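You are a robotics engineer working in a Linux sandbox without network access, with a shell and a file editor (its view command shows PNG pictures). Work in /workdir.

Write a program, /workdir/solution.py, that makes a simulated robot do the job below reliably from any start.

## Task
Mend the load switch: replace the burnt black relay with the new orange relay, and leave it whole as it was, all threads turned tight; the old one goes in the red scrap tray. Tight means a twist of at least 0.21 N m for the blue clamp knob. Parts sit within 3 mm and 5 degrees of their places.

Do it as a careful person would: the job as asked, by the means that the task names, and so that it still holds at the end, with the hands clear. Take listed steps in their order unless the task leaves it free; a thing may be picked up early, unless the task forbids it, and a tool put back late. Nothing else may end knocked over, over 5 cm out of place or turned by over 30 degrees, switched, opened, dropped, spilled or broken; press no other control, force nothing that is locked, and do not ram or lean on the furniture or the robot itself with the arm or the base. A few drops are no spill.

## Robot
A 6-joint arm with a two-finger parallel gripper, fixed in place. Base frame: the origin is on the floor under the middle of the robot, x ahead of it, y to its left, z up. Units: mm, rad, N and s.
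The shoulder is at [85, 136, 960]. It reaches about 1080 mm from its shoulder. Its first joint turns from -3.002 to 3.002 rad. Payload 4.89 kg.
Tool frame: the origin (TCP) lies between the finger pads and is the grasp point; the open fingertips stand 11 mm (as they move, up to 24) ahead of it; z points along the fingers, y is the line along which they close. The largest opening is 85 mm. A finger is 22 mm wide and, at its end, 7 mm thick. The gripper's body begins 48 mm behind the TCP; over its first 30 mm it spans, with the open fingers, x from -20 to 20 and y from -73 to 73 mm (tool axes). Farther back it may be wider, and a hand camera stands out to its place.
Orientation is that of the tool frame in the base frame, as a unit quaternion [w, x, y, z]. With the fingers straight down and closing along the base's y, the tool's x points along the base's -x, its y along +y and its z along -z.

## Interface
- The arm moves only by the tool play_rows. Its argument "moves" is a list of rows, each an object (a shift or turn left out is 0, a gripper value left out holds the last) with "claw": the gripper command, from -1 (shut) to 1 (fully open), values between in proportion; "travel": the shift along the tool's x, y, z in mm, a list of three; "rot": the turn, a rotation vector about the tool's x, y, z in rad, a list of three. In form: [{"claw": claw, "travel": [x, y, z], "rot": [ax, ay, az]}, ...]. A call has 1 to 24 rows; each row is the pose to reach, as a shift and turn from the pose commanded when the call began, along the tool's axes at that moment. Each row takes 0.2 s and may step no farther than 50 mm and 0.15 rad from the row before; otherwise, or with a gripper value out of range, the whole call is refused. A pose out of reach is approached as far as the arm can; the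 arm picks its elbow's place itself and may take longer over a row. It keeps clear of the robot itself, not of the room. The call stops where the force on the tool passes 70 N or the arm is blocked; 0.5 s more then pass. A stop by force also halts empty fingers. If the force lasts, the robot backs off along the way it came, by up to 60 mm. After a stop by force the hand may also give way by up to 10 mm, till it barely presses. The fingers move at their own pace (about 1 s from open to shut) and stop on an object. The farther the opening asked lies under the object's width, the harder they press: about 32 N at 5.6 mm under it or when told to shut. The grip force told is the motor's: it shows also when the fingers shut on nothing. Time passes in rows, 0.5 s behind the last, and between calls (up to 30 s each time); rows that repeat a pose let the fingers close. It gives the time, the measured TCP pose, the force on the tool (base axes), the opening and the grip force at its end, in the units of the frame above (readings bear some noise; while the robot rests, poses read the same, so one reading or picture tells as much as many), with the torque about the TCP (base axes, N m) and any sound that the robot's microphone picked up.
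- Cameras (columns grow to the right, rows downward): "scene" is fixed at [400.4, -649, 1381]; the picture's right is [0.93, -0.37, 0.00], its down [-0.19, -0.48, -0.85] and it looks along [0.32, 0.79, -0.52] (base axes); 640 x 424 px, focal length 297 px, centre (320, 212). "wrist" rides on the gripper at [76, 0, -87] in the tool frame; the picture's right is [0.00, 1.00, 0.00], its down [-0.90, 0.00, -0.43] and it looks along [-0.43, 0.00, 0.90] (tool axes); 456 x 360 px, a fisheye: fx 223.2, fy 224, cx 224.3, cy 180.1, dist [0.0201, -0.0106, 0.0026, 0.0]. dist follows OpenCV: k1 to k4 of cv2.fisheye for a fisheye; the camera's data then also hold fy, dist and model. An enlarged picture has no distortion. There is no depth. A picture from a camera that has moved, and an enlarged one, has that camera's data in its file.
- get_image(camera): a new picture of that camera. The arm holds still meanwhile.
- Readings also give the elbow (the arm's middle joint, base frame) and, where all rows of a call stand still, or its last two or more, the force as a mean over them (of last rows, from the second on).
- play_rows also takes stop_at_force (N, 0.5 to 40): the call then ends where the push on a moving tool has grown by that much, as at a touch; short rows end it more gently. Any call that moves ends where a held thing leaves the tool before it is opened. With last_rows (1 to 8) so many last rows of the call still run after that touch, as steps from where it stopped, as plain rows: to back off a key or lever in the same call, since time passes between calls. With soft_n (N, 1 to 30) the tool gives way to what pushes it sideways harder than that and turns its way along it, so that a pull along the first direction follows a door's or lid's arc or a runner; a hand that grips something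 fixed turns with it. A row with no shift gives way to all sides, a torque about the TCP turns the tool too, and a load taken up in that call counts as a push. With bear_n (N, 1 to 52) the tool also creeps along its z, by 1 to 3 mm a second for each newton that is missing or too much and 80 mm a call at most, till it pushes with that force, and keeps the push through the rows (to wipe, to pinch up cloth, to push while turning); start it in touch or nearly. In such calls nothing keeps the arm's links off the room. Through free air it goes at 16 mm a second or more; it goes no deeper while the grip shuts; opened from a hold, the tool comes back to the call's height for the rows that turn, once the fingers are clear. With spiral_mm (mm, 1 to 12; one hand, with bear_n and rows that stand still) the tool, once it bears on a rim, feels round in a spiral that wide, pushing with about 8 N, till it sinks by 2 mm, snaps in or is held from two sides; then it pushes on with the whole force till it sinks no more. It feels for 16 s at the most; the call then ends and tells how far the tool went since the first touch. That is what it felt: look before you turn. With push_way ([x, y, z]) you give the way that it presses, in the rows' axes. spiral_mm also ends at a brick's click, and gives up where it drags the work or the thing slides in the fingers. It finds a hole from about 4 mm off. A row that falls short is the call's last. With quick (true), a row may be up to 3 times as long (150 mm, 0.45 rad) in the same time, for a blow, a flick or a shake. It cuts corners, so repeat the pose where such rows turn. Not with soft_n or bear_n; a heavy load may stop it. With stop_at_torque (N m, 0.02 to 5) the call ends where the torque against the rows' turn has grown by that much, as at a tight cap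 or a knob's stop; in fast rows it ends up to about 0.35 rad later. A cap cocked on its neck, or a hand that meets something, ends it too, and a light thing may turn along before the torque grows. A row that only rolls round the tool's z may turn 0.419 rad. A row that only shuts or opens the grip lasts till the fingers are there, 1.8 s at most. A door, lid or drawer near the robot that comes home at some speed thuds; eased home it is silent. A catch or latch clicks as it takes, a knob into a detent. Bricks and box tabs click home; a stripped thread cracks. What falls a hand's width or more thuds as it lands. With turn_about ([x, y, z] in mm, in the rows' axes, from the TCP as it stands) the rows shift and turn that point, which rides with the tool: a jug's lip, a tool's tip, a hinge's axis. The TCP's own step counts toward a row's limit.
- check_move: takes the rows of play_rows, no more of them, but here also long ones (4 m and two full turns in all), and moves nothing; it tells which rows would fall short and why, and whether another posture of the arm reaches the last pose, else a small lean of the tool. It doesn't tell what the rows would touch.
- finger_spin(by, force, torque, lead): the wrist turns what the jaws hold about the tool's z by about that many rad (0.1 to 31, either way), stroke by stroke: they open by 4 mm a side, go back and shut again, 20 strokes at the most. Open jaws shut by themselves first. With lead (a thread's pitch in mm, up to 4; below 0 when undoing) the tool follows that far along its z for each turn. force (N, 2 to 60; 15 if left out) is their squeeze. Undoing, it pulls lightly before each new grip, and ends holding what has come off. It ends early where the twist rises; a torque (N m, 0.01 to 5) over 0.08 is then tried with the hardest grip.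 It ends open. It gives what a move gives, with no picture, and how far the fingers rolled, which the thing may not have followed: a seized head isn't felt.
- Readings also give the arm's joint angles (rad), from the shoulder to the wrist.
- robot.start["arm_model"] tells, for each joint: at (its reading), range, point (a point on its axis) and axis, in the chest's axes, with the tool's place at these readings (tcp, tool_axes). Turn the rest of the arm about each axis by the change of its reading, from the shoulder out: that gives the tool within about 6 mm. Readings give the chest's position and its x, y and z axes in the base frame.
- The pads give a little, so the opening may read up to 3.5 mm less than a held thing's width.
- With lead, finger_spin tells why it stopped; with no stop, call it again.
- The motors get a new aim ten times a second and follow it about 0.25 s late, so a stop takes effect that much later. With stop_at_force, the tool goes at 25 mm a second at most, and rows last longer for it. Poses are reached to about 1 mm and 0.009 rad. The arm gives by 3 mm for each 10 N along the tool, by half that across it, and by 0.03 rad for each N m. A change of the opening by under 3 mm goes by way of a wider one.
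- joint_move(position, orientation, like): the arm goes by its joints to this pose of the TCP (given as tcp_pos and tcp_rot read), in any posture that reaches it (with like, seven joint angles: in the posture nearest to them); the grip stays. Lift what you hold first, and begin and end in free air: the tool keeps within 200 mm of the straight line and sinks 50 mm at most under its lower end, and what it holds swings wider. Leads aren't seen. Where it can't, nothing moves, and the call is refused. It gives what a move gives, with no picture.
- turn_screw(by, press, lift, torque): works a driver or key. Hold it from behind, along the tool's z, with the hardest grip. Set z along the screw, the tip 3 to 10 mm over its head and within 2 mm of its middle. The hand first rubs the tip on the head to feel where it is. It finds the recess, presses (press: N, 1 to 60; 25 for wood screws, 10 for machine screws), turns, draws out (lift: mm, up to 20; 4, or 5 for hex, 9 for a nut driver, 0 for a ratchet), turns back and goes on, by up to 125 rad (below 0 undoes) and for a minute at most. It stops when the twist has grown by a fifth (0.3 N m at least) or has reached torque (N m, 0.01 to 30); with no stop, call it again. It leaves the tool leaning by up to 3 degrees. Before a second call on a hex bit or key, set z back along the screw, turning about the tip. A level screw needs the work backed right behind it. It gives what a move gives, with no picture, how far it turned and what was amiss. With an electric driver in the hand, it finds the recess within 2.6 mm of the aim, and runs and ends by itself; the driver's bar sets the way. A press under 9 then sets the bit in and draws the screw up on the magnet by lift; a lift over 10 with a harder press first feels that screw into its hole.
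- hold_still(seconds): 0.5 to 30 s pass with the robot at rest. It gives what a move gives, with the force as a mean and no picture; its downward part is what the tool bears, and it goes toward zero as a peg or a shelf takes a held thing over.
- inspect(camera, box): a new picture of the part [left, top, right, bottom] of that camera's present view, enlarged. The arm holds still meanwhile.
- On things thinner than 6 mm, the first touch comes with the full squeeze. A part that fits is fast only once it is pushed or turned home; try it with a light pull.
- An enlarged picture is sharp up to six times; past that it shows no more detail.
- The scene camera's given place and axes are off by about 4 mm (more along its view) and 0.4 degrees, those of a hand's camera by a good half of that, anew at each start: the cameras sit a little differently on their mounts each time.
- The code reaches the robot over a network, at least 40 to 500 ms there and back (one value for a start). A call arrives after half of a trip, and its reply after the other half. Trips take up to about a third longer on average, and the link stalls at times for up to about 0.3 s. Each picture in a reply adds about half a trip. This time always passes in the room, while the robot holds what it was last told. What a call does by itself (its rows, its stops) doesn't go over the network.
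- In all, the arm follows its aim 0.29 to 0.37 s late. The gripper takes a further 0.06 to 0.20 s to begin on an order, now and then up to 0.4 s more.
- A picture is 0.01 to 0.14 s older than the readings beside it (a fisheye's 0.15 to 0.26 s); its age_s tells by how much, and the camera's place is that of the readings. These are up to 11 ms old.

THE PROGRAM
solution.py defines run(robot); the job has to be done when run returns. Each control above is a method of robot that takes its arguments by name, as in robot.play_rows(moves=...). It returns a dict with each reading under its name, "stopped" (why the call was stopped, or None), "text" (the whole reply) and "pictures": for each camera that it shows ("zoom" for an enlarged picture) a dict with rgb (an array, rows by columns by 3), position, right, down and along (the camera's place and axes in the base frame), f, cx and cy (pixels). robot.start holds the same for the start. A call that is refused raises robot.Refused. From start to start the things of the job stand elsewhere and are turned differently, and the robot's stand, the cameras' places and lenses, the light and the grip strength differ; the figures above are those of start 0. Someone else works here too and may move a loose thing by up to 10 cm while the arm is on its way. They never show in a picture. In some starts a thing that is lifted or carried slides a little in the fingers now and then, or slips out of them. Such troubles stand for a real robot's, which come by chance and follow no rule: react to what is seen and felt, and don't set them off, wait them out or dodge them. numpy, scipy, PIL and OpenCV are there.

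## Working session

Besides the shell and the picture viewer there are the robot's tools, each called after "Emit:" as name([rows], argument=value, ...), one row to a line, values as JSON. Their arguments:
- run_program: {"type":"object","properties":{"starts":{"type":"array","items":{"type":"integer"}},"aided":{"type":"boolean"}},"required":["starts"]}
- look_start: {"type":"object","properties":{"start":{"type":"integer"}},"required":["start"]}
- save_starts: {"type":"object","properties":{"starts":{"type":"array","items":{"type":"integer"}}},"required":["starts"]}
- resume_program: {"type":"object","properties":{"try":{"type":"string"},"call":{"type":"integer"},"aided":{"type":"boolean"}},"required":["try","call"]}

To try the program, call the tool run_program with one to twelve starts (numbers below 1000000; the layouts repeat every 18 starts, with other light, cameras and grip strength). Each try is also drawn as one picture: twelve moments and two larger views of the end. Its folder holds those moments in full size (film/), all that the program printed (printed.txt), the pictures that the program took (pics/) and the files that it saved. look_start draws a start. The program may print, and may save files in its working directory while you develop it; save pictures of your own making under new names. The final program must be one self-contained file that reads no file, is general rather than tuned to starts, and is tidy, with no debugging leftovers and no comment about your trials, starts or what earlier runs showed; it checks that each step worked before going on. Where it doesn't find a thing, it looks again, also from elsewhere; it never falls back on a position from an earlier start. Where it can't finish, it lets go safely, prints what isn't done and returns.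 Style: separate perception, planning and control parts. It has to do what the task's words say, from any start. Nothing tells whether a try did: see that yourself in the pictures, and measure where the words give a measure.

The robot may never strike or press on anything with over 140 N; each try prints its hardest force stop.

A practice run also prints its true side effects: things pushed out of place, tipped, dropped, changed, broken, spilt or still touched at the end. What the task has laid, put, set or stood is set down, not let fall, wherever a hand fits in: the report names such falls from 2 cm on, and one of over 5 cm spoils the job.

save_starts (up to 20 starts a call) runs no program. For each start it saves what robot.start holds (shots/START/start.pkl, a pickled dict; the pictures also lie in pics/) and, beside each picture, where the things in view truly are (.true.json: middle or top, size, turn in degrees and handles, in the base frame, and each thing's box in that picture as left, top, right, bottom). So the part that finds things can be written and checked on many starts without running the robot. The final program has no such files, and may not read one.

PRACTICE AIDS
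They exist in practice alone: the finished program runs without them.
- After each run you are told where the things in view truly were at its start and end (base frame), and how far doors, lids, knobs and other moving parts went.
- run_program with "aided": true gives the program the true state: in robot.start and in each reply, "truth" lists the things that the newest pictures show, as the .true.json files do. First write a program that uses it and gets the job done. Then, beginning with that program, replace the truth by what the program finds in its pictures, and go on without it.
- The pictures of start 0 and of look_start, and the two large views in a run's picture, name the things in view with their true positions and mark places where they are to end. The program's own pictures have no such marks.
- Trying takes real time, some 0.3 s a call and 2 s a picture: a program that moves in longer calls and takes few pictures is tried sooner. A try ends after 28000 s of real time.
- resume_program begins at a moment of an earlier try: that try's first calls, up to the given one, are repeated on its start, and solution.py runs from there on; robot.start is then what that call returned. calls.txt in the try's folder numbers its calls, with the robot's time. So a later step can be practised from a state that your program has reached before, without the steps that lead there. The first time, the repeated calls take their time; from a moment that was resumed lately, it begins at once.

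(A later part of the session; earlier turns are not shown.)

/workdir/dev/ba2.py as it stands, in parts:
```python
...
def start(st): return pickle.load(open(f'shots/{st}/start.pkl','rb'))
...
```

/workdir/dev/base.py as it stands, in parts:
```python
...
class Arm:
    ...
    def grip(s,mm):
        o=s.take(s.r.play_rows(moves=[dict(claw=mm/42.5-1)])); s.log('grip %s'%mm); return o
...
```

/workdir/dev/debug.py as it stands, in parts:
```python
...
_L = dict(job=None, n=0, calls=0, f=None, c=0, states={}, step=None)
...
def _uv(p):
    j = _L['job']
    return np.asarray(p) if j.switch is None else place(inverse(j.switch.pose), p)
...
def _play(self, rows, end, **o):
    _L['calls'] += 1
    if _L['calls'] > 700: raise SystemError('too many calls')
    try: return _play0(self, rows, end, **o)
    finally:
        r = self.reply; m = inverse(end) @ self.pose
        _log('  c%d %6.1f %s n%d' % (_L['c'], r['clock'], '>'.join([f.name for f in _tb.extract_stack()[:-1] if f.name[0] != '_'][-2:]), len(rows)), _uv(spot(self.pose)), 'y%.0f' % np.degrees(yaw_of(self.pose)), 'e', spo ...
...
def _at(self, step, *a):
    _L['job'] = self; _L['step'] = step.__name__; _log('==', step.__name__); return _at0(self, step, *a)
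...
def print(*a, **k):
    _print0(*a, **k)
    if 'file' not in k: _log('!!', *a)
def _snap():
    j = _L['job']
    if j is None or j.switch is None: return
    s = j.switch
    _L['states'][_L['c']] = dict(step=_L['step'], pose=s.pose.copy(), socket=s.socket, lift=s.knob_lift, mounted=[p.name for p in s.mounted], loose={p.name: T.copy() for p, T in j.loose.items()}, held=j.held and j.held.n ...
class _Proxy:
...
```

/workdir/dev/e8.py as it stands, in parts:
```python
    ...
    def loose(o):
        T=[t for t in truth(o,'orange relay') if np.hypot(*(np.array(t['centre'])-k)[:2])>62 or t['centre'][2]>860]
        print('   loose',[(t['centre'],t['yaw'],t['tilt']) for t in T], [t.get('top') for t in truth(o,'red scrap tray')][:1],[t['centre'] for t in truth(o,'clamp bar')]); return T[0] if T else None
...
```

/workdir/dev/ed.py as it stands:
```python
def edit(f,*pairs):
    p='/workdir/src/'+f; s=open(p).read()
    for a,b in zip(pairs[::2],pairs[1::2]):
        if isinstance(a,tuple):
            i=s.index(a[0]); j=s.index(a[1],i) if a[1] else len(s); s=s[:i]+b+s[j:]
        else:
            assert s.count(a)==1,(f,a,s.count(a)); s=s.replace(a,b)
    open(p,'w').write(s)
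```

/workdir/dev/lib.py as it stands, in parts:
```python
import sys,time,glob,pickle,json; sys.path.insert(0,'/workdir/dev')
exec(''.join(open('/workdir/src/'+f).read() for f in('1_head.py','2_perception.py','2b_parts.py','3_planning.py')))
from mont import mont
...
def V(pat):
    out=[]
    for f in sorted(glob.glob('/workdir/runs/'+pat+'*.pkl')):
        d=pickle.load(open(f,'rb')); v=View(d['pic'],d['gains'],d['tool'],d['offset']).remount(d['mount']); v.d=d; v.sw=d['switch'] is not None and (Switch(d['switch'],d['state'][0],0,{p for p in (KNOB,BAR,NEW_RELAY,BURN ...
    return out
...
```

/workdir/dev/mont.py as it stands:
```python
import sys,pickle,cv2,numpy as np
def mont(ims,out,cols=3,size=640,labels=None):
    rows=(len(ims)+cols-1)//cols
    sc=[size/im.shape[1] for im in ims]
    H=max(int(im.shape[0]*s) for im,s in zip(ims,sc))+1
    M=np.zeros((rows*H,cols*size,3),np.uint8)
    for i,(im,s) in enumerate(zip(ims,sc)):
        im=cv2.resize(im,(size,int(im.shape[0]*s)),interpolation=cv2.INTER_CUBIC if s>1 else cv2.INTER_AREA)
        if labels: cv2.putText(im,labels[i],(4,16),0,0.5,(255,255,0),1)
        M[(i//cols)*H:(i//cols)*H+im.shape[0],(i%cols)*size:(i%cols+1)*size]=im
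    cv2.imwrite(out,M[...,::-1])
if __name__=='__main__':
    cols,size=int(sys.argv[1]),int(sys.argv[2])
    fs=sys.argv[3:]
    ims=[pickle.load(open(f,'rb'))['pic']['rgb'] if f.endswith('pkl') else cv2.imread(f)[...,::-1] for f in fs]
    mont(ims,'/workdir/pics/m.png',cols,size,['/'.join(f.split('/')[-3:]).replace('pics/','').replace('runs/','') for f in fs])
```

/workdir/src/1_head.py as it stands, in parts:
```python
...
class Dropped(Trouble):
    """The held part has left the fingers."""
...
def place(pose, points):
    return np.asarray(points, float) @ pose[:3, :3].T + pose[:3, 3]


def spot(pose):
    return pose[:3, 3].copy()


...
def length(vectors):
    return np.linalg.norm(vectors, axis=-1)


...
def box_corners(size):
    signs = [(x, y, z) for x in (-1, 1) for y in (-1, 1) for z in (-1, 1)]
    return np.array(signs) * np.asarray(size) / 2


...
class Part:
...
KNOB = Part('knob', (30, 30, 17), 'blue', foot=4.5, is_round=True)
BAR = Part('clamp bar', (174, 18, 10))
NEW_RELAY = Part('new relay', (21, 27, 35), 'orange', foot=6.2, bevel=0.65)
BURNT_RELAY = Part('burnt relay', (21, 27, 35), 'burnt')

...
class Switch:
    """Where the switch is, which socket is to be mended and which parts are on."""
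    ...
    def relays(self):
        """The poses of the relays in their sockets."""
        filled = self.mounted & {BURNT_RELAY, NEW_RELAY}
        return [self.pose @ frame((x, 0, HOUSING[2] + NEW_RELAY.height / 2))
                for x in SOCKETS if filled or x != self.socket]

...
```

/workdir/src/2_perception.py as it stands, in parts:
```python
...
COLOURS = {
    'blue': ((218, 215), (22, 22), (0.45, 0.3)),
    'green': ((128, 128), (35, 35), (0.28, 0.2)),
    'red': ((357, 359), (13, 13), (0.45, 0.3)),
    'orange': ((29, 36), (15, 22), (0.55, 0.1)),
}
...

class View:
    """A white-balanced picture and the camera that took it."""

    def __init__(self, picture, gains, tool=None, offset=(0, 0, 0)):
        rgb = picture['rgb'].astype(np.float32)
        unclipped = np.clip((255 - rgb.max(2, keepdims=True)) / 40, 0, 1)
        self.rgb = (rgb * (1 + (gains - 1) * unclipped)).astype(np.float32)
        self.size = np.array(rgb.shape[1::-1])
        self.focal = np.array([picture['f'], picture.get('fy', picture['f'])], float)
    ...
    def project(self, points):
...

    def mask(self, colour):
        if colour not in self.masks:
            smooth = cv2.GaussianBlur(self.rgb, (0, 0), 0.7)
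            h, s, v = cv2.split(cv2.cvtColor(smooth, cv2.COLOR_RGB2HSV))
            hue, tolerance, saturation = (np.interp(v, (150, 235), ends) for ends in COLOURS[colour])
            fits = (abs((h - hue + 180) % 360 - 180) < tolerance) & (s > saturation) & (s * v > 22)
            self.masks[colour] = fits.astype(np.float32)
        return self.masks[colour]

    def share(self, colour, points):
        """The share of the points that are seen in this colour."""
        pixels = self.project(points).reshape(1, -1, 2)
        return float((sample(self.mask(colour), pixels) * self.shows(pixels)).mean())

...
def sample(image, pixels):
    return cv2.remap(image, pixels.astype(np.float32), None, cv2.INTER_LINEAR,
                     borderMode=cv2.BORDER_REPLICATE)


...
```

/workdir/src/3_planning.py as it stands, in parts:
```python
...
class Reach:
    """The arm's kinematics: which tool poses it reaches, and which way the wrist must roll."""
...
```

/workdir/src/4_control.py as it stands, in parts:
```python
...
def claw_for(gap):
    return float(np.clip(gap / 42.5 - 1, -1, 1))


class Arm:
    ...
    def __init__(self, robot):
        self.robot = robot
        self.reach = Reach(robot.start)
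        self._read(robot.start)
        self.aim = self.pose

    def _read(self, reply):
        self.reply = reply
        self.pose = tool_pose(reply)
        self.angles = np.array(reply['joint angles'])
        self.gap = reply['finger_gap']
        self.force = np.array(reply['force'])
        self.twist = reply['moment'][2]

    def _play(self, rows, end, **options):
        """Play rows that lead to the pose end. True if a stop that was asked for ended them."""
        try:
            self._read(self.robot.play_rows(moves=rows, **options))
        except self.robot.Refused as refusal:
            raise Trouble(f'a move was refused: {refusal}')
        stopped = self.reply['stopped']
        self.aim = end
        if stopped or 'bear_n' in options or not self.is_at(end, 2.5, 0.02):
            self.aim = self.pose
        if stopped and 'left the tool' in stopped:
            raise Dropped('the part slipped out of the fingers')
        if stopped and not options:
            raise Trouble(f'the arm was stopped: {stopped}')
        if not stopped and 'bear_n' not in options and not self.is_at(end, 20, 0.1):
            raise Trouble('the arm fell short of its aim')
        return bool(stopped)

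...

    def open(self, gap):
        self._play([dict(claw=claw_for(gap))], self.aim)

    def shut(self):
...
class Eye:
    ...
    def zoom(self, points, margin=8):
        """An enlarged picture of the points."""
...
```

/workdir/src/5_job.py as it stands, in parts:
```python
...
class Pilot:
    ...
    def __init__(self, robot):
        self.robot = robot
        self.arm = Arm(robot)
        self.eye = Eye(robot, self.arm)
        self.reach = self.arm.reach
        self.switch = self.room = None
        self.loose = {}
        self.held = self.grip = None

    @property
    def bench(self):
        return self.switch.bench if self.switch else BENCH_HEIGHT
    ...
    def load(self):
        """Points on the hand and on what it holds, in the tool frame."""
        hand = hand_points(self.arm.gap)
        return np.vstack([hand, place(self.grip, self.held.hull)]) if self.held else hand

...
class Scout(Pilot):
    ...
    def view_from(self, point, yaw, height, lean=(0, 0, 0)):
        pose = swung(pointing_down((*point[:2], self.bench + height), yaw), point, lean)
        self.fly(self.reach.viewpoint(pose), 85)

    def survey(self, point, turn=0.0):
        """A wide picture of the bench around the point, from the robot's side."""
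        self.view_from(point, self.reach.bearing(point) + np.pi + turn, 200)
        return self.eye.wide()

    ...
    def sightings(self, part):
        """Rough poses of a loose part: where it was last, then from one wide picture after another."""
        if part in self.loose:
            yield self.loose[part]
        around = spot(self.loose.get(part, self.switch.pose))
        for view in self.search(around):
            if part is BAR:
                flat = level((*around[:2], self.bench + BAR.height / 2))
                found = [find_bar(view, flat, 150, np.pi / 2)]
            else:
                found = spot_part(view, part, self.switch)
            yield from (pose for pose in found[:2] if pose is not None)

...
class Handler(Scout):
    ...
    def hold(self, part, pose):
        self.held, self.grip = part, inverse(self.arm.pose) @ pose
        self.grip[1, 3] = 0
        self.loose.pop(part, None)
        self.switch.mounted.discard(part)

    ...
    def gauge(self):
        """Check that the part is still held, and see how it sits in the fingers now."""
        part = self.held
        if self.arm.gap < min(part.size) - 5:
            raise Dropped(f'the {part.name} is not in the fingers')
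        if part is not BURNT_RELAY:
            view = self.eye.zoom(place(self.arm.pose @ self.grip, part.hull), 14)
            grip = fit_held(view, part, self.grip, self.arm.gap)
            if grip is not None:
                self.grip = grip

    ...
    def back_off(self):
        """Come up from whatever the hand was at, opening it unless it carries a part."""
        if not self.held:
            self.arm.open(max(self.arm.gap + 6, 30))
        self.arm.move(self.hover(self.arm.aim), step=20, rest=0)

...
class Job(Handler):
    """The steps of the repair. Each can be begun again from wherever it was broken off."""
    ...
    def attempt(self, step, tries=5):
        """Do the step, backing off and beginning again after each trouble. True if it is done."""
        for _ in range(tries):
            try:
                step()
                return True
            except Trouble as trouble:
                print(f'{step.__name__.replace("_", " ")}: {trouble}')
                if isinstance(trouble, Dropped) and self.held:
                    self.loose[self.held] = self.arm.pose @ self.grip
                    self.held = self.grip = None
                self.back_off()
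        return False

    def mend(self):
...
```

View /workdir/pics/m.png

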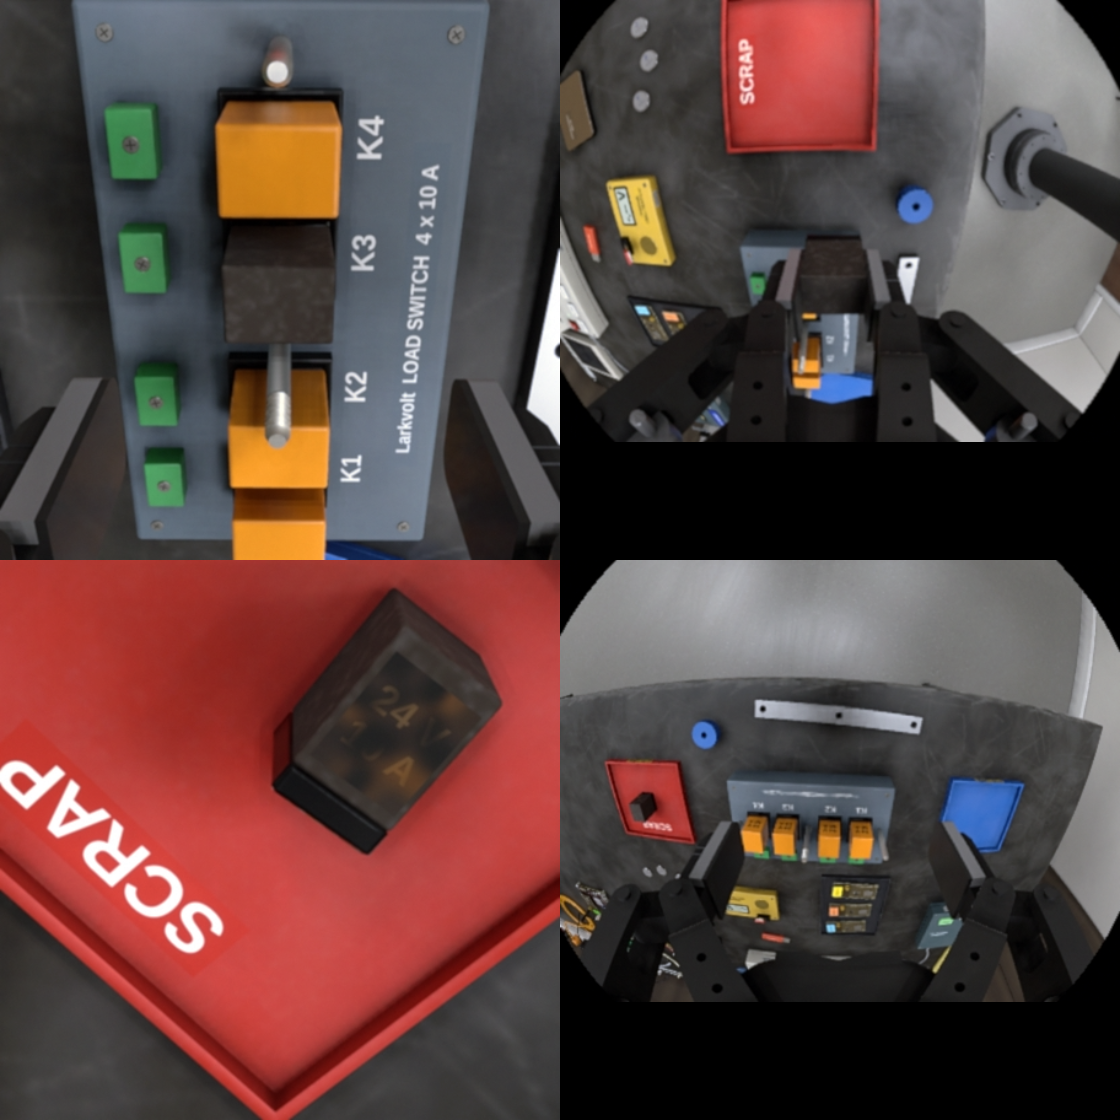

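```bash
cd /workdir && cat > /tmp/a.py <<'E'
exec(open('dev/lib.py').read())
for d in sorted(glob.glob('runs/01[789]_*')):
    n=d[5:]
    vs=[v for v in V(n+'/v*over_switch') if v.d['state'] and v.d['state'][1]==['burnt relay']]
    if not vs: continue
    v=vs[0]; S=v.d['switch']
    def col(v,pts): 
        c=sample(cv2.GaussianBlur(v.rgb,(0,0),2),v.project(place(S,pts)).reshape(1,-1,2))[0]
        return c
    g=lambda xs,ys,z:[(x,y,z) for x in xs for y in ys]
    top=col(v,g(np.linspace(16,30,8),np.linspace(-10,10,8),69))
    side=col(v,[(33.5,y,z) for y in np.linspace(-10,10,8) for z in (64,66)])
    w=V(n+'/v*find_tray')[0]
    ben=col(w,g(np.linspace(105,160,12),np.linspace(-60,50,12),0))
    hou=col(v,g(np.linspace(-60,60,12),np.linspace(-48,-44,3),34))
    f=lambda c:'%s r-b %.3f±%.3f'%(np.median(c,0).round(),np.median(np.log(c[:,0]/c[:,2])),np.std(np.log(c[:,0]/c[:,2])))
    print(n[4:],f(top),'|',f(side),'|',f(ben),'|',np.median(hou,0).round())
E
python3 /tmp/a.py
```

```text
start10 [60. 54. 50.] r-b 0.186±0.020 | [43. 36. 33.] r-b 0.271±0.032 | [50. 48. 47.] r-b 0.060±0.095 | [ 95. 105. 118.]
start13 [51. 45. 42.] r-b 0.194±0.016 | [37. 29. 26.] r-b 0.324±0.070 | [52. 50. 51.] r-b 0.014±0.100 | [ 95. 106. 118.]
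start2 [58. 52. 48.] r-b 0.189±0.025 | [36. 29. 27.] r-b 0.268±0.050 | [51. 49. 49.] r-b 0.034±0.086 | [77. 84. 92.]
start15 [43. 39. 35.] r-b 0.206±0.016 | [28. 21. 17.] r-b 0.532±0.113 | [41. 40. 39.] r-b 0.033±0.095 | [72. 79. 87.]
start8 [64. 58. 54.] r-b 0.165±0.018 | [34. 28. 25.] r-b 0.298±0.010 | [56. 54. 53.] r-b 0.036±0.105 | [102. 113. 125.]
start108 [66. 60. 57.] r-b 0.156±0.022 | [47. 39. 35.] r-b 0.287±0.023 | [61. 60. 60.] r-b -0.001±0.106 | [119. 134. 148.]
start109 [58. 54. 51.] r-b 0.146±0.016 | [39. 37. 36.] r-b 0.081±0.019 | [60. 60. 61.] r-b -0.002±0.080 | [ 95. 105. 115.]
start111 [49. 44. 42.] r-b 0.171±0.017 | [36. 34. 34.] r-b 0.071±0.012 | [48. 47. 47.] r-b 0.004±0.109 | [ 81.  90. 100.]
start112 [50. 43. 40.] r-b 0.232±0.018 | [35. 26. 22.] r-b 0.482±0.036 | [39. 37. 35.] r-b 0.095±0.121 | [75. 82. 91.]
start113 [61. 55. 50.] r-b 0.210±0.020 | [46. 40. 38.] r-b 0.187±0.027 | [70. 69. 70.] r-b -0.000±0.099 | [129. 142. 158.]
start114 [56. 50. 47.] r-b 0.183±0.022 | [34. 30. 28.] r-b 0.212±0.043 | [55. 54. 54.] r-b 0.014±0.087 | [82. 90. 99.]
start115 [45. 39. 36.] r-b 0.222±0.014 | [29. 24. 21.] r-b 0.313±0.049 | [43. 42. 41.] r-b 0.037±0.108 | [ 86.  95. 106.]
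start117 [37. 33. 31.] r-b 0.185±0.013 | [28. 26. 25.] r-b 0.072±0.020 | [51. 49. 49.] r-b 0.003±0.104 | [ 85.  96. 107.]
start119 [47. 41. 37.] r-b 0.240±0.017 | [23. 19. 17.] r-b 0.302±0.065 | [51. 49. 47.] r-b 0.052±0.129 | [ 93. 101. 111.]
start122 [55. 49. 47.] r-b 0.148±0.015 | [32. 26. 23.] r-b 0.321±0.041 | [44. 43. 43.] r-b 0.006±0.086 | [ 91. 100. 111.]
start124 [73. 67. 65.] r-b 0.121±0.013 | [55. 45. 41.] r-b 0.277±0.060 | [73. 73. 73.] r-b -0.013±0.070 | [126. 138. 151.]
start125 [60. 54. 51.] r-b 0.180±0.018 | [40. 33. 31.] r-b 0.292±0.062 | [62. 59. 59.] r-b 0.012±0.116 | [104. 114. 126.]
```

```bash
cd /workdir && python3 - <<'E'
exec(open('dev/ed.py').read())
edit('4_control.py',
"""        self.reach = Reach(robot.start)
""","""        self.reach = Reach(robot.start)
        self.carried_width = None
""",
"""        if stopped and 'left the tool' in stopped:
            raise Dropped""","""        if self.carried_width and (self.gap < self.carried_width - 5
                                   or 'left the tool' in (stopped or '')):
            raise Dropped""",
"""    def open(self, gap):
""","""    def open(self, gap):
        self.carried_width = None
""")
edit('5_job.py',
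"""        self.held = self.grip = None

    @property
    def bench""","""        self.held = self.grip = self.lost_at = None

    @property
    def bench""",
"""        around = spot(self.loose.get(part, self.switch.pose))
""","""        around = spot(self.loose.get(part, self.switch.pose if self.lost_at is None else self.lost_at))
""",
"""        self.grip[1, 3] = 0
""","""        self.grip[1, 3] = 0
        self.arm.carried_width = self.arm.gap
""",
"""        if self.arm.gap < min(part.size) - 5:
            raise Dropped(f'the {part.name} is not in the fingers')
""","",
("        for _ in range(tries):\n            try:","        return False"),
"""        for count in range(tries):
            try:
                if count:
                    self.back_off()
                step()
                return True
            except Trouble as trouble:
                print(f'{step.__name__.replace("_", " ")}: {trouble}')
                if isinstance(trouble, Dropped):
                    self.held, self.grip, self.lost_at = None, None, self.arm.pose
""")
edit('2_perception.py',
("    def mask(self, colour):","    def share("),
'''    def mask(self, colour):
        if colour not in self.masks:
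            fits = burnt_pixels(self.rgb) if colour == 'burnt' else coloured_pixels(self.rgb, colour)
            self.masks[colour] = fits.astype(np.float32)
        return self.masks[colour]

''',
'''class View:''','''def coloured_pixels(rgb, colour):
    h, s, v = cv2.split(cv2.cvtColor(cv2.GaussianBlur(rgb, (0, 0), 0.7), cv2.COLOR_RGB2HSV))
    hue, tolerance, saturation = (np.interp(v, (150, 235), ends) for ends in COLOURS[colour])
    return (abs((h - hue + 180) % 360 - 180) < tolerance) & (s > saturation) & (s * v > 22)


def burnt_pixels(rgb):
    """Where the picture is dull brown, or much darker than its surroundings."""
    red, green, blue = cv2.split(np.log(cv2.GaussianBlur(rgb, (0, 0), 1.2) + 5))
    around = np.log(cv2.medianBlur(rgb[..., 0].clip(0, 255).astype(np.uint8), 151) + 5.0)
    brown = (red - blue > 0.12) & (green - blue > 0.03) & (red - green < 0.45) & (red < np.log(100))
    return brown | (red < around - 0.5)


class View:''')
E
cat > dev/stage.py <<'E'


# ---- staged drops (dev only): the harness opens the fingers in the middle of a carry ----
_S = dict(rng=None, left={})
_ga0 = _Proxy.__getattr__
def _ga(self, name):
    g = _ga0(self, name)
    if name != 'play_rows': return g
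    def h(**k):
        j = _L['job']; rows = k['moves']
        if _S['rng'] is None: _S['rng'] = np.random.default_rng(SEED + int(self.start['pictures']['wrist']['rgb'].sum()) % 100000)
        rng = _S['rng']; names = [f.name for f in _tb.extract_stack()]
        key = _L['step']
        if j.held and 'move' in names and len(k) == 1 and len(rows) >= 2 and _S['left'].setdefault(key, DROPS.get(key, 0)) > 0 and rng.random() < P_DROP * len(rows) / 6:
            _S['left'][key] -= 1
            i = int(rng.integers(0, max(1, len(rows) - 1)))
            rows = [dict(r) for r in rows]; rows[i]['claw'] = claw_for(j.arm.gap + 14)
            g(moves=rows); r = g(moves=[dict(claw=-1)])
            _S['dropped'] = j.held
            return r
        return g(**k)
    return h
_Proxy.__getattr__ = _ga
_bo0 = Job.back_off
def _bo(self):
    _bo0(self)
    part = _S.pop('dropped', None)
    if part:
        self.survey(spot(self.lost_at))
        ts = [t for t in self.robot.get_image(camera='wrist')['truth'] if 'centre' in t and {KNOB: 'blue clamp', BAR: 'clamp bar', NEW_RELAY: 'orange relay', BURNT_RELAY: 'burnt'}[part] in t['name']]
        ts = [t for t in ts if part is not NEW_RELAY or min(length(np.array(t['centre']) - spot(T)) for T in self.switch.relays()) > 5]
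        print('DROP', part.name, [(_uv(t['centre']).round().tolist(), t['yaw'] + 45, t['tilt']) for t in ts])
        if ts and PICS:
            c = np.array(ts[0]['centre'])
            for turn in (0, 1.2):
                def staged():
                    self.view_from(c, self.handy_yaw + turn, max(130, c[2] - self.bench + 80))
                    self.eye.zoom(c + box_corners((30, 30, 30)) * (5 if part is BAR else 1), 20)
                staged()
Job.back_off = _bo
Job.attempt = lambda self, step: _at(self, step, TRIES)
E
cat > dev/build.sh <<'E'
#!/bin/sh
# build.sh [dbg | stage 'SEED=..;DROPS=..' ]
cd /workdir; cat src/1_head.py src/2_perception.py src/2b_parts.py src/3_planning.py src/4_control.py src/5_job.py > solution.py
[ -n "$1" ] && cat dev/debug.py >> solution.py
[ "$1" = stage ] && { echo "SEED=0; P_DROP=0.5; PICS=True; TRIES=8; DROPS={}; $2" >> solution.py; cat dev/stage.py >> solution.py; }
[ -n "$3" ] && { echo "RESUME=$3" >> solution.py; cat dev/resume.py >> solution.py; }
python3 -m py_compile solution.py && wc -l solution.py
E
cat > dev/resume.py <<'E'


# ---- resume (dev only): RESUME = (try, call) ----
def run(robot):
    saved = _pk.load(open('/workdir/runs/%s/states.bin' % RESUME[0], 'rb')); s = saved['states'][RESUME[1]]
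    now = robot.start; robot = _Proxy(robot); robot.start = saved['start']; _L['c'] = RESUME[1]
    j = _L['job'] = Job(robot); P = {p.name: p for p in (KNOB, BAR, NEW_RELAY, BURNT_RELAY)}
    j.arm._read(now if 'tcp_pos' in now else robot.hold_still(seconds=0.5)); j.arm.aim = j.arm.pose
    j.eye.offsets, j.eye.mount_error = s['offsets'], s['mount']
    j.switch = Switch(s['pose'], s['socket'], s['lift'], {P[n] for n in s['mounted']})
    j.loose = {P[n]: T for n, T in s['loose'].items()}; j.held, j.grip = P.get(s['held']), s['grip']
    j.lost_at = j.arm.pose
    if j.held: j.arm.carried_width = j.arm.gap
    at = Job.attempt; started = []
    def skip(self, step):
        if step.__name__ == s['step']: started.append(1)
        if len(RESUME) > 2 and step.__name__ == RESUME[2]: raise SystemExit
        return at(self, step) if started else True
    Job.attempt = skip
    try: j.mend()
    except SystemExit: pass
    except Exception: print(_tb.format_exc()[-900:])
    _snap(); _pk.dump(dict(start=robot.start, states=_L['states']), open('states.bin', 'wb'))
    print('END t', j.arm.reply['clock'], 'calls', _L['c'], 'pics', _L['n'])
E
sed -i "s/> 700: raise/> 2500: raise/" dev/debug.py
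dev/build.sh stage "DROPS=dict(remove_knob=4,remove_bar=3,scrap_burnt_relay=3,fit_new_relay=4,fit_bar=3,fit_knob=3)"; grep -n '^==' runs/019_start109/log.txt; grep -n 'shut\|roll' runs/019_start109/log.txt | cut -c1-100 | sed -n '1,40p' | grep -v 'regrip\|spin'
```

```text
1698 solution.py
1:== find_switch
13:== remove_knob
63:== remove_bar
82:== scrap_burnt_relay
100:== fit_new_relay
127:== fit_bar
152:== fit_knob
181:== tighten_knob
72:  c66  143.6 close_on>shut n2 [-0.8  0.8 94.7] y-45 e [-0.8 -0.8 -0.2] F [0.4 0.3 0.3] M0.02 g 18
90:  c81  169.1 close_on>shut n2 [23.   0.8 72.2] y-45 e [ 0.  -0.8 -1.2] F [-0.8 -1.1  0.2] M-0.01 
113:  c101  203.8 close_on>shut n2 [-253.6 -105.6   36.4] y-121 e [ 0.1 -0.1  0. ] F [0.4 0.  0.8] M
139:  c121  234.7 close_on>shut n2 [ -17.3 -111.    24.8] y-45 e [-0.8 -0.4  0.1] F [ 0.6  0.7 -0.2]
165:  c142  268.4 close_on>shut n2 [121.  -96.4  27.8] y-90 e [1.5 0.5 0.4] F [0.5 0.7 0.7] M-0.05 g
```

```bash
cd /workdir && dev/build.sh stage "DROPS=dict(scrap_burnt_relay=3,fit_new_relay=5,fit_bar=4,fit_knob=5); P_DROP=0.45"
```

```text
1698 solution.py
```

Emit:
run_program(starts=[109,114,117,124], aided=true)

```text
start 109: the program ran to its end; ended at 604 s after 309 calls; force stops 0; side effects: ls burnt was dropped, not set down; burnt black relay was let fall 11 cm into its place; picture: runs/020_start109/film.png
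truly, at the start (base frame, mm): clamp bar middle [633.0, 520.0, 874.0], turned -45.0 degrees; orange relay middle [593.0, 560.0, 852.0], turned -45.0 degrees; orange relay middle [616.0, 536.0, 852.0], turned -45.0 degrees; orange relay middle [378.0, 621.0, 817.0], turned -122.0 degrees; orange relay middle [672.0, 480.0, 852.0], turned -45.0 degrees; blue clamp knob middle [633.0, 520.0, 887.0], turned -45.0 degrees; burnt black relay middle [649.0, 504.0, 852.0], turned -45.0 degrees; red scrap tray top [795.0, 357.0, 804.0], turned -45.0 degrees
truly, at the end (base frame, mm): clamp bar middle [546.0, 456.0, 805.0], turned -45.0 degrees; orange relay middle [593.0, 559.0, 852.0], turned -45.0 degrees; orange relay middle [616.0, 536.0, 852.0], turned -45.0 degrees; orange relay middle [378.0, 621.0, 817.0], turned -122.0 degrees; orange relay middle [672.0, 480.0, 852.0], turned -45.0 degrees; blue clamp knob middle [651.0, 367.0, 808.0], turned 24.0 degrees; burnt black relay middle [705.0, 399.0, 810.0], turned 165.0 degrees; red scrap tray top [795.0, 357.0, 804.0], turned -45.0 degrees; load switch middle [632.0, 520.0, 845.0], turned -45.0 degrees; spare radio module with the yellow sticker middle [681.0, 660.0, 807.0], turned -48.0 degrees; spare radio module with the orange sticker middle [716.0, 691.0, 807.0], turned -44.0 degrees; black module tray middle [714.0, 693.0, 804.0], turned -45.0 degrees; coin cell tester middle [827.0, 573.0, 811.0], turned -45.0 degrees; blue spares tray middle [477.0, 675.0, 805.0], turned -45.0 degrees; red scrap tray middle [795.0, 357.0, 805.0], turned -45.0 degrees; spare radio module with the blue sticker middle [751.0, 722.0, 807.0], turned -40.0 degrees
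truly, parts that move: tester contact arm turns from -40 (shut) to 0 (open) degrees: -40 at the start, -40 to -40 on the way, -40 at the end; START key slides from 0 (shut) to 2 (open) mm: -0 at the start, -0 to -0 on the way, -0 at the end; METER key slides from 0 (shut) to 2 (open) mm: -0 at the start, -0 to -0 on the way, -0 at the end; PING key slides from 0 (shut) to 2 (open) mm: -0 at the start, -0 to -0 on the way, -0 at the end; LOG key slides from 0 (shut) to 2 (open) mm: -0 at the start, -0 to -0 on the way, -0 at the end; jig clamp turns from 0 (shut) to 105 (open) degrees: 105 at the start, 105 to 105 on the way, 105 at the end; jig turn catch turns from 0 (shut) to 90 (open) degrees: 90 at the start, 90 to 90 on the way, 90 at the end; FLASH key slides from 0 (shut) to 2 (open) mm: -0 at the start, -0 to -0 on the way, -0 at the end
scrap burnt relay: the part slipped out of the fingers
DROP burnt relay [([137.0, -34.0, 10.0], 210.0, 90)]
scrap burnt relay: the burnt relay is nowhere to be seen
scrap burnt relay: the burnt relay is nowhere to be seen
scrap burnt relay: the burnt relay is nowhere to be seen
scrap burnt relay: the burnt relay is nowhere to be seen
scrap burnt relay: the burnt relay is nowhere to be seen
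scrap burnt relay: the burnt relay is nowhere to be seen
scrap burnt relay: the burnt relay is nowhere to be seen
Not done: scrap burnt relay, fit new relay, fit bar, fit knob, tighten knob
END t 603.4 calls 309 pics 100

start 114: the program ran to its end; ended at 631 s after 349 calls; force stops 0; side effects: ls burnt on the floor; ls burnt was dropped, not set down; picture: runs/020_start114/film.png
truly, at the start (base frame, mm): clamp bar middle [633.0, 520.0, 874.0], turned -45.0 degrees; orange relay middle [593.0, 559.0, 852.0], turned -45.0 degrees; orange relay middle [617.0, 536.0, 852.0], turned -45.0 degrees; orange relay middle [485.0, 555.0, 817.0], turned 93.0 degrees; orange relay middle [672.0, 480.0, 852.0], turned -45.0 degrees; blue clamp knob middle [633.0, 520.0, 887.0], turned -45.0 degrees; burnt black relay middle [649.0, 503.0, 852.0], turned -45.0 degrees; red scrap tray top [795.0, 357.0, 804.0], turned -45.0 degrees
truly, at the end (base frame, mm): clamp bar middle [538.0, 450.0, 805.0], turned -45.0 degrees; orange relay middle [593.0, 559.0, 852.0], turned -45.0 degrees; orange relay middle [616.0, 536.0, 852.0], turned -45.0 degrees; orange relay middle [485.0, 555.0, 817.0], turned 93.0 degrees; orange relay middle [672.0, 480.0, 852.0], turned -45.0 degrees; blue clamp knob middle [661.0, 358.0, 808.0], turned 33.0 degrees; burnt black relay middle [173.0, 185.0, 13.0], turned -4.0 degrees; red scrap tray top [795.0, 357.0, 804.0], turned -45.0 degrees; load switch middle [633.0, 519.0, 845.0], turned -45.0 degrees; spare radio module with the yellow sticker middle [681.0, 660.0, 807.0], turned -48.0 degrees; spare radio module with the orange sticker middle [716.0, 691.0, 807.0], turned -44.0 degrees; black module tray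 middle [714.0, 693.0, 804.0], turned -45.0 degrees; coin cell tester middle [827.0, 573.0, 811.0], turned -45.0 degrees; blue spares tray middle [477.0, 675.0, 805.0], turned -45.0 degrees; red scrap tray middle [795.0, 357.0, 805.0], turned -45.0 degrees; spare radio module with the blue sticker middle [752.0, 722.0, 807.0], turned -40.0 degrees
truly, parts that move: tester contact arm turns from -40 (shut) to 0 (open) degrees: -40 at the start, -40 to -40 on the way, -40 at the end; START key slides from 0 (shut) to 2 (open) mm: -0 at the start, -0 to -0 on the way, -0 at the end; jig turn catch turns from 0 (shut) to 90 (open) degrees: 90 at the start, 90 to 90 on the way, 90 at the end; jig clamp turns from 0 (shut) to 105 (open) degrees: 105 at the start, 105 to 105 on the way, 105 at the end; METER key slides from 0 (shut) to 2 (open) mm: -0 at the start, -0 to -0 on the way, -0 at the end; SAVE key slides from 0 (shut) to 2 (open) mm: -0 at the start, -0 to -0 on the way, -0 at the end
scrap burnt relay: the part slipped out of the fingers
DROP burnt relay [([-89.0, -562.0, -787.0], 41.0, 90)]
scrap burnt relay: the burnt relay is nowhere to be seen
scrap burnt relay: the burnt relay is nowhere to be seen
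scrap burnt relay: the burnt relay is nowhere to be seen
scrap burnt relay: the burnt relay is nowhere to be seen
scrap burnt relay: the burnt relay is nowhere to be seen
scrap burnt relay: the burnt relay is nowhere to be seen
scrap burnt relay: the burnt relay is nowhere to be seen
Not done: scrap burnt relay, fit new relay, fit bar, fit knob, tighten knob
END t 631.0 calls 349 pics 114

start 117: the program ran to its end; ended at 700 s after 381 calls; force stops 0; side effects: ls burnt was dropped, not set down; burnt black relay was let fall 11 cm into its place; picture: runs/020_start117/film.png
truly, at the start (base frame, mm): clamp bar middle [527.0, 626.0, 874.0], turned -45.0 degrees; orange relay middle [487.0, 665.0, 852.0], turned -45.0 degrees; orange relay middle [511.0, 642.0, 852.0], turned -45.0 degrees; orange relay middle [388.0, 620.0, 817.0], turned -115.0 degrees; orange relay middle [566.0, 586.0, 852.0], turned -45.0 degrees; blue clamp knob middle [527.0, 626.0, 887.0], turned -45.0 degrees; burnt black relay middle [543.0, 610.0, 852.0], turned -45.0 degrees; red scrap tray top [689.0, 463.0, 804.0], turned -45.0 degrees; load switch middle [527.0, 626.0, 845.0], turned -45.0 degrees; red scrap tray middle [689.0, 463.0, 805.0], turned -45.0 degrees
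truly, at the end (base frame, mm): clamp bar middle [473.0, 514.0, 805.0], turned -45.0 degrees; orange relay middle [487.0, 665.0, 852.0], turned -45.0 degrees; orange relay middle [510.0, 642.0, 852.0], turned -45.0 degrees; orange relay middle [388.0, 620.0, 817.0], turned -115.0 degrees; orange relay middle [566.0, 586.0, 852.0], turned -45.0 degrees; blue clamp knob middle [575.0, 424.0, 808.0], turned 2.0 degrees; burnt black relay middle [598.0, 499.0, 810.0], turned 114.0 degrees; red scrap tray top [690.0, 462.0, 804.0], turned -44.0 degrees; load switch middle [527.0, 626.0, 845.0], turned -45.0 degrees; spare radio module with the yellow sticker middle [575.0, 766.0, 807.0], turned -48.0 degrees; spare radio module with the orange sticker middle [610.0, 797.0, 807.0], turned -44.0 degrees; black module tray middle [608.0, 799.0, 804.0], turned -45.0 degrees; coin cell tester middle [721.0, 679.0, 811.0], turned -45.0 degrees; blue spares tray middle [371.0, 781.0, 805.0], turned -45.0 degrees; red scrap tray middle [690.0, 462.0, 805.0], turned -44.0 degrees; spare radio module with the blue sticker middle [646.0, 828.0, 807.0], turned -40.0 degrees
truly, parts that move: START key slides from 0 (shut) to 2 (open) mm: -0 at the start, -0 to -0 on the way, -0 at the end; PING key slides from 0 (shut) to 2 (open) mm: -0 at the start, -0 to -0 on the way, -0 at the end; tester contact arm turns from -40 (shut) to 0 (open) degrees: -40 at the start, -40 to -40 on the way, -40 at the end; jig turn catch turns from 0 (shut) to 90 (open) degrees: 90 at the start, 90 to 90 on the way, 90 at the end; jig clamp turns from 0 (shut) to 105 (open) degrees: 105 at the start, 105 to 105 on the way, 105 at the end; LOG key slides from 0 (shut) to 2 (open) mm: -0 at the start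, -0 to -0 on the way, -0 at the end; HALT key slides from 0 (shut) to 2 (open) mm: -0 at the start, -0 to -0 on the way, -0 at the end
scrap burnt relay: the part slipped out of the fingers
DROP burnt relay [([140.0, -39.0, 9.0], 159.0, 90)]
scrap burnt relay: the burnt relay is nowhere to be seen
scrap burnt relay: the burnt relay is nowhere to be seen
scrap burnt relay: the burnt relay is nowhere to be seen
scrap burnt relay: the burnt relay is nowhere to be seen
scrap burnt relay: the burnt relay is nowhere to be seen
scrap burnt relay: the burnt relay is nowhere to be seen
scrap burnt relay: the burnt relay is nowhere to be seen
Not done: scrap burnt relay, fit new relay, fit bar, fit knob, tighten knob
END t 699.6 calls 381 pics 129

start 124: the program ran to its end; ended at 361 s after 209 calls; force stops 0; side effects: ls burnt was dropped, not set down; burnt black relay was let fall 10 cm into its place; picture: runs/020_start124/film.png
truly, at the start (base frame, mm): clamp bar middle [562.0, 590.0, 874.0], turned -45.0 degrees; orange relay middle [523.0, 630.0, 852.0], turned -45.0 degrees; orange relay middle [546.0, 607.0, 852.0], turned -45.0 degrees; orange relay middle [376.0, 611.0, 817.0], turned -23.0 degrees; orange relay middle [602.0, 551.0, 852.0], turned -45.0 degrees; blue clamp knob middle [562.0, 590.0, 887.0], turned -45.0 degrees; burnt black relay middle [578.0, 574.0, 852.0], turned -45.0 degrees; red scrap tray top [725.0, 428.0, 804.0], turned -45.0 degrees; load switch middle [562.0, 590.0, 845.0], turned -45.0 degrees; red scrap tray middle [725.0, 428.0, 805.0], turned -45.0 degrees
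truly, at the end (base frame, mm): clamp bar middle [483.0, 535.0, 805.0], turned -45.0 degrees; orange relay middle [523.0, 630.0, 852.0], turned -45.0 degrees; orange relay middle [546.0, 607.0, 852.0], turned -45.0 degrees; orange relay middle [376.0, 611.0, 817.0], turned -23.0 degrees; orange relay middle [602.0, 551.0, 852.0], turned -45.0 degrees; blue clamp knob middle [578.0, 434.0, 808.0], turned 22.0 degrees; burnt black relay middle [516.0, 472.0, 820.0], turned 123.0 degrees; red scrap tray top [725.0, 428.0, 804.0], turned -45.0 degrees; load switch middle [562.0, 590.0, 845.0], turned -45.0 degrees; spare radio module with the yellow sticker middle [610.0, 730.0, 807.0], turned -48.0 degrees; spare radio module with the orange sticker middle [646.0, 762.0, 807.0], turned -44.0 degrees; black module tray middle [643.0, 764.0, 804.0], turned -45.0 degrees; coin cell tester middle [757.0, 643.0, 811.0], turned -45.0 degrees; blue spares tray middle [407.0, 746.0, 805.0], turned -45.0 degrees; red scrap tray middle [725.0, 428.0, 805.0], turned -45.0 degrees; spare radio module with the blue sticker middle [681.0, 793.0, 807.0], turned -40.0 degrees
truly, parts that move: tester contact arm turns from -40 (shut) to 0 (open) degrees: -40 at the start, -40 to -40 on the way, -40 at the end; HALT key slides from 0 (shut) to 2 (open) mm: -0 at the start, -0 to -0 on the way, -0 at the end; SAVE key slides from 0 (shut) to 2 (open) mm: -0 at the start, -0 to -0 on the way, -0 at the end; jig clamp turns from 0 (shut) to 105 (open) degrees: 105 at the start, 105 to 105 on the way, 105 at the end; START key slides from 0 (shut) to 2 (open) mm: -0 at the start, -0 to -0 on the way, -0 at the end; jig turn catch turns from 0 (shut) to 90 (open) degrees: 90 at the start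, 90 to 90 on the way, 90 at the end; PING key slides from 0 (shut) to 2 (open) mm: -0 at the start, -0 to -0 on the way, -0 at the end; LOG key slides from 0 (shut) to 2 (open) mm: -0 at the start, -0 to -0 on the way, -0 at the end
scrap burnt relay: the part slipped out of the fingers
scrap burnt relay: the part slipped out of the fingers
DROP burnt relay [([51.0, -117.0, 20.0], 168.0, 64)]
scrap burnt relay: the burnt relay is no longer where it was
scrap burnt relay: the burnt relay is no longer where it was
scrap burnt relay: the burnt relay is no longer where it was
scrap burnt relay: the burnt relay is no longer where it was
scrap burnt relay: the burnt relay is no longer where it was
scrap burnt relay: the burnt relay is no longer where it was
Not done: scrap burnt relay, fit new relay, fit bar, fit knob, tighten knob
END t 361.0 calls 209 pics 56
```

```bash
cd /workdir && cat > /tmp/a.py <<'E'
exec(open('dev/lib.py').read())
ims=[]
for n in ('109','117','124'):
    vs=V('020_start%s/v*survey'%n); s=V('020_start%s/v*staged'%n)
    k=int(s[0].name.split('/v')[1][:3]); w=[v for v in vs if int(v.name.split('/v')[1][:3])==k-1]
    for v in w+s[:2]:
        im=(v.rgb*1.8).clip(0,255).astype(np.uint8).copy()
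        c,_=cv2.findContours(v.mask('burnt').astype(np.uint8),cv2.RETR_LIST,cv2.CHAIN_APPROX_SIMPLE); cv2.drawContours(im,c,-1,(0,255,0),1)
        ims.append(im)
mont(ims,'pics/m.png',3,440)
E
python3 /tmp/a.py
```

```text
(no output)
```

View /workdir/pics/m.png

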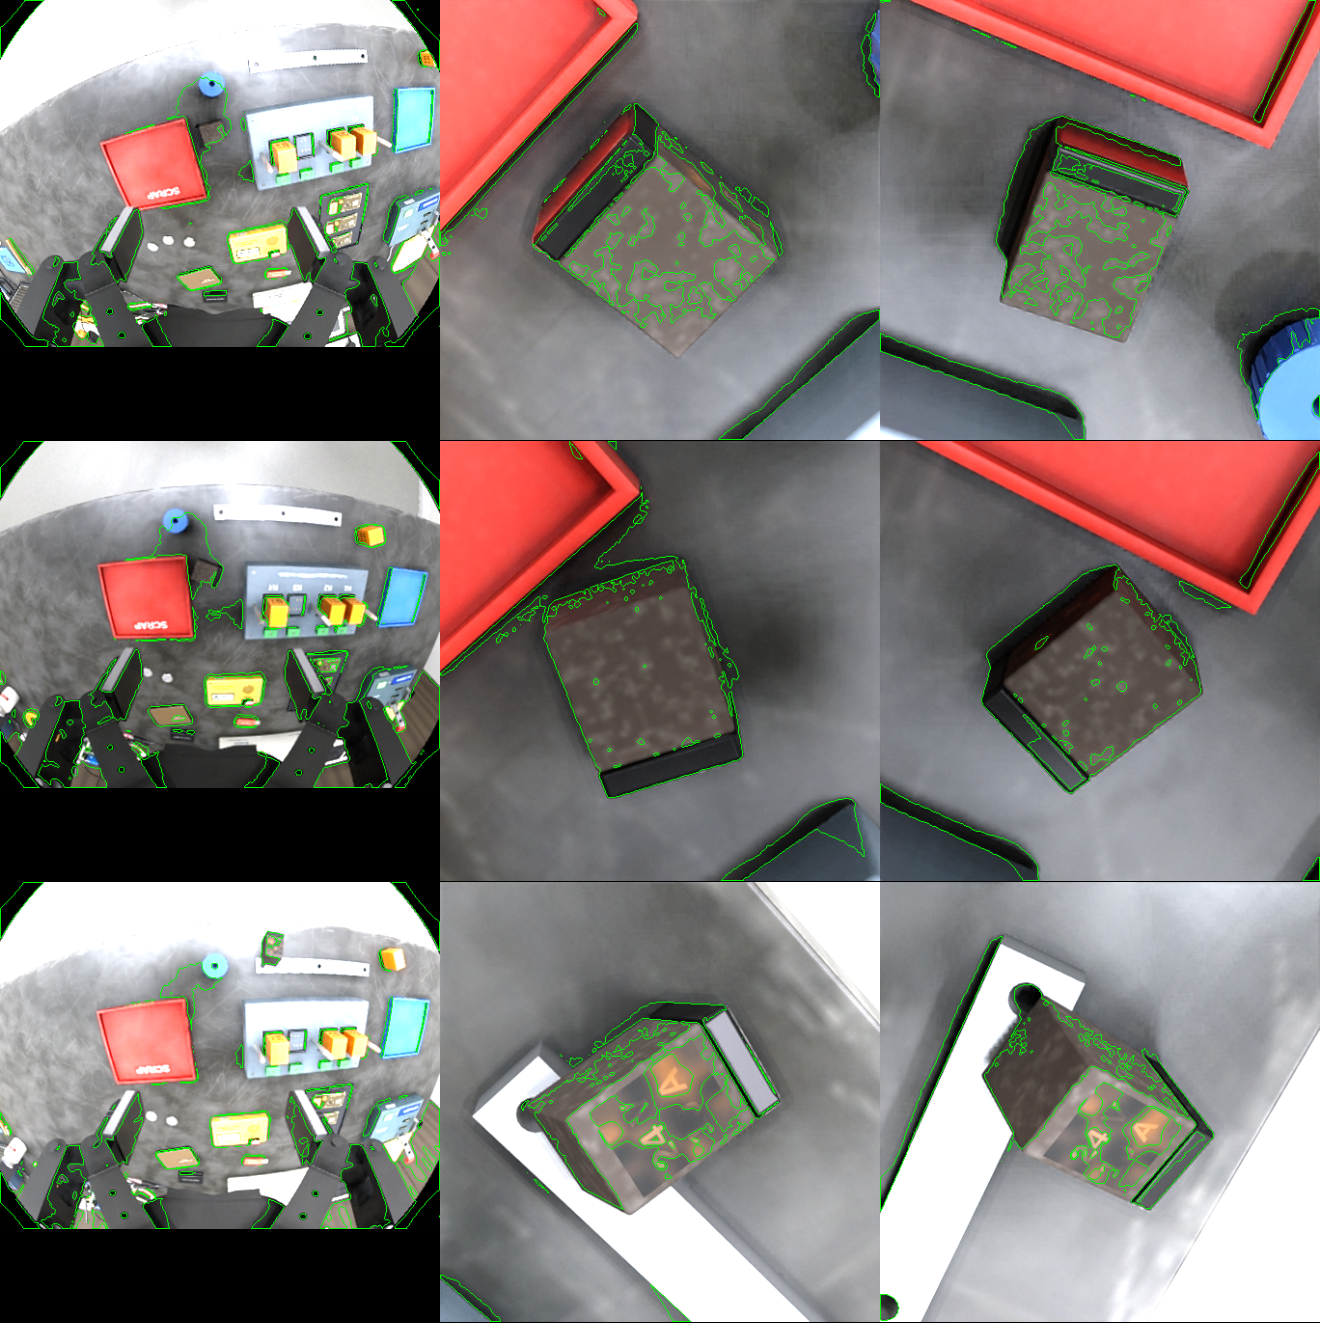

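```bash
cd /workdir && python3 - <<'E'
exec(open('dev/ed.py').read())
edit('2_perception.py',
("def burnt_pixels(rgb):","class View:"),
'''def burnt_pixels(rgb):
    """Where the picture is dull brown, as against its own dull greys."""
    red, green, blue = cv2.split(np.log(cv2.GaussianBlur(rgb, (0, 0), 1.0) + 8))
    redder, yellower = red - green, green - blue
    dull = (red < np.log(150)) & (abs(redder) < 0.6) & (abs(yellower) < 0.5)
    grey = dull & (red > np.log(30)) & (abs(redder + yellower) < 0.08)
    if grey.mean() > 0.1:
        redder, yellower = redder - np.median(redder[grey]), yellower - np.median(yellower[grey])
    brown = dull & (redder > 0.03) & (yellower > 0.01) & (redder + yellower > 0.06)
    brown = cv2.morphologyEx(brown.astype(np.uint8), cv2.MORPH_OPEN, np.ones((5, 5)))
    return cv2.morphologyEx(brown, cv2.MORPH_CLOSE, np.ones((5, 5)))


''')
edit('1_head.py',"BURNT_RELAY = Part('burnt relay', (21, 27, 35), 'burnt')","BURNT_RELAY = Part('burnt relay', (21, 27, 35), 'burnt', foot=6.2, bevel=0.65)")
E
sed -i 's/\*1.8)/*1.3)/' /tmp/a.py; python3 /tmp/a.py
```

```text
(no output)
```

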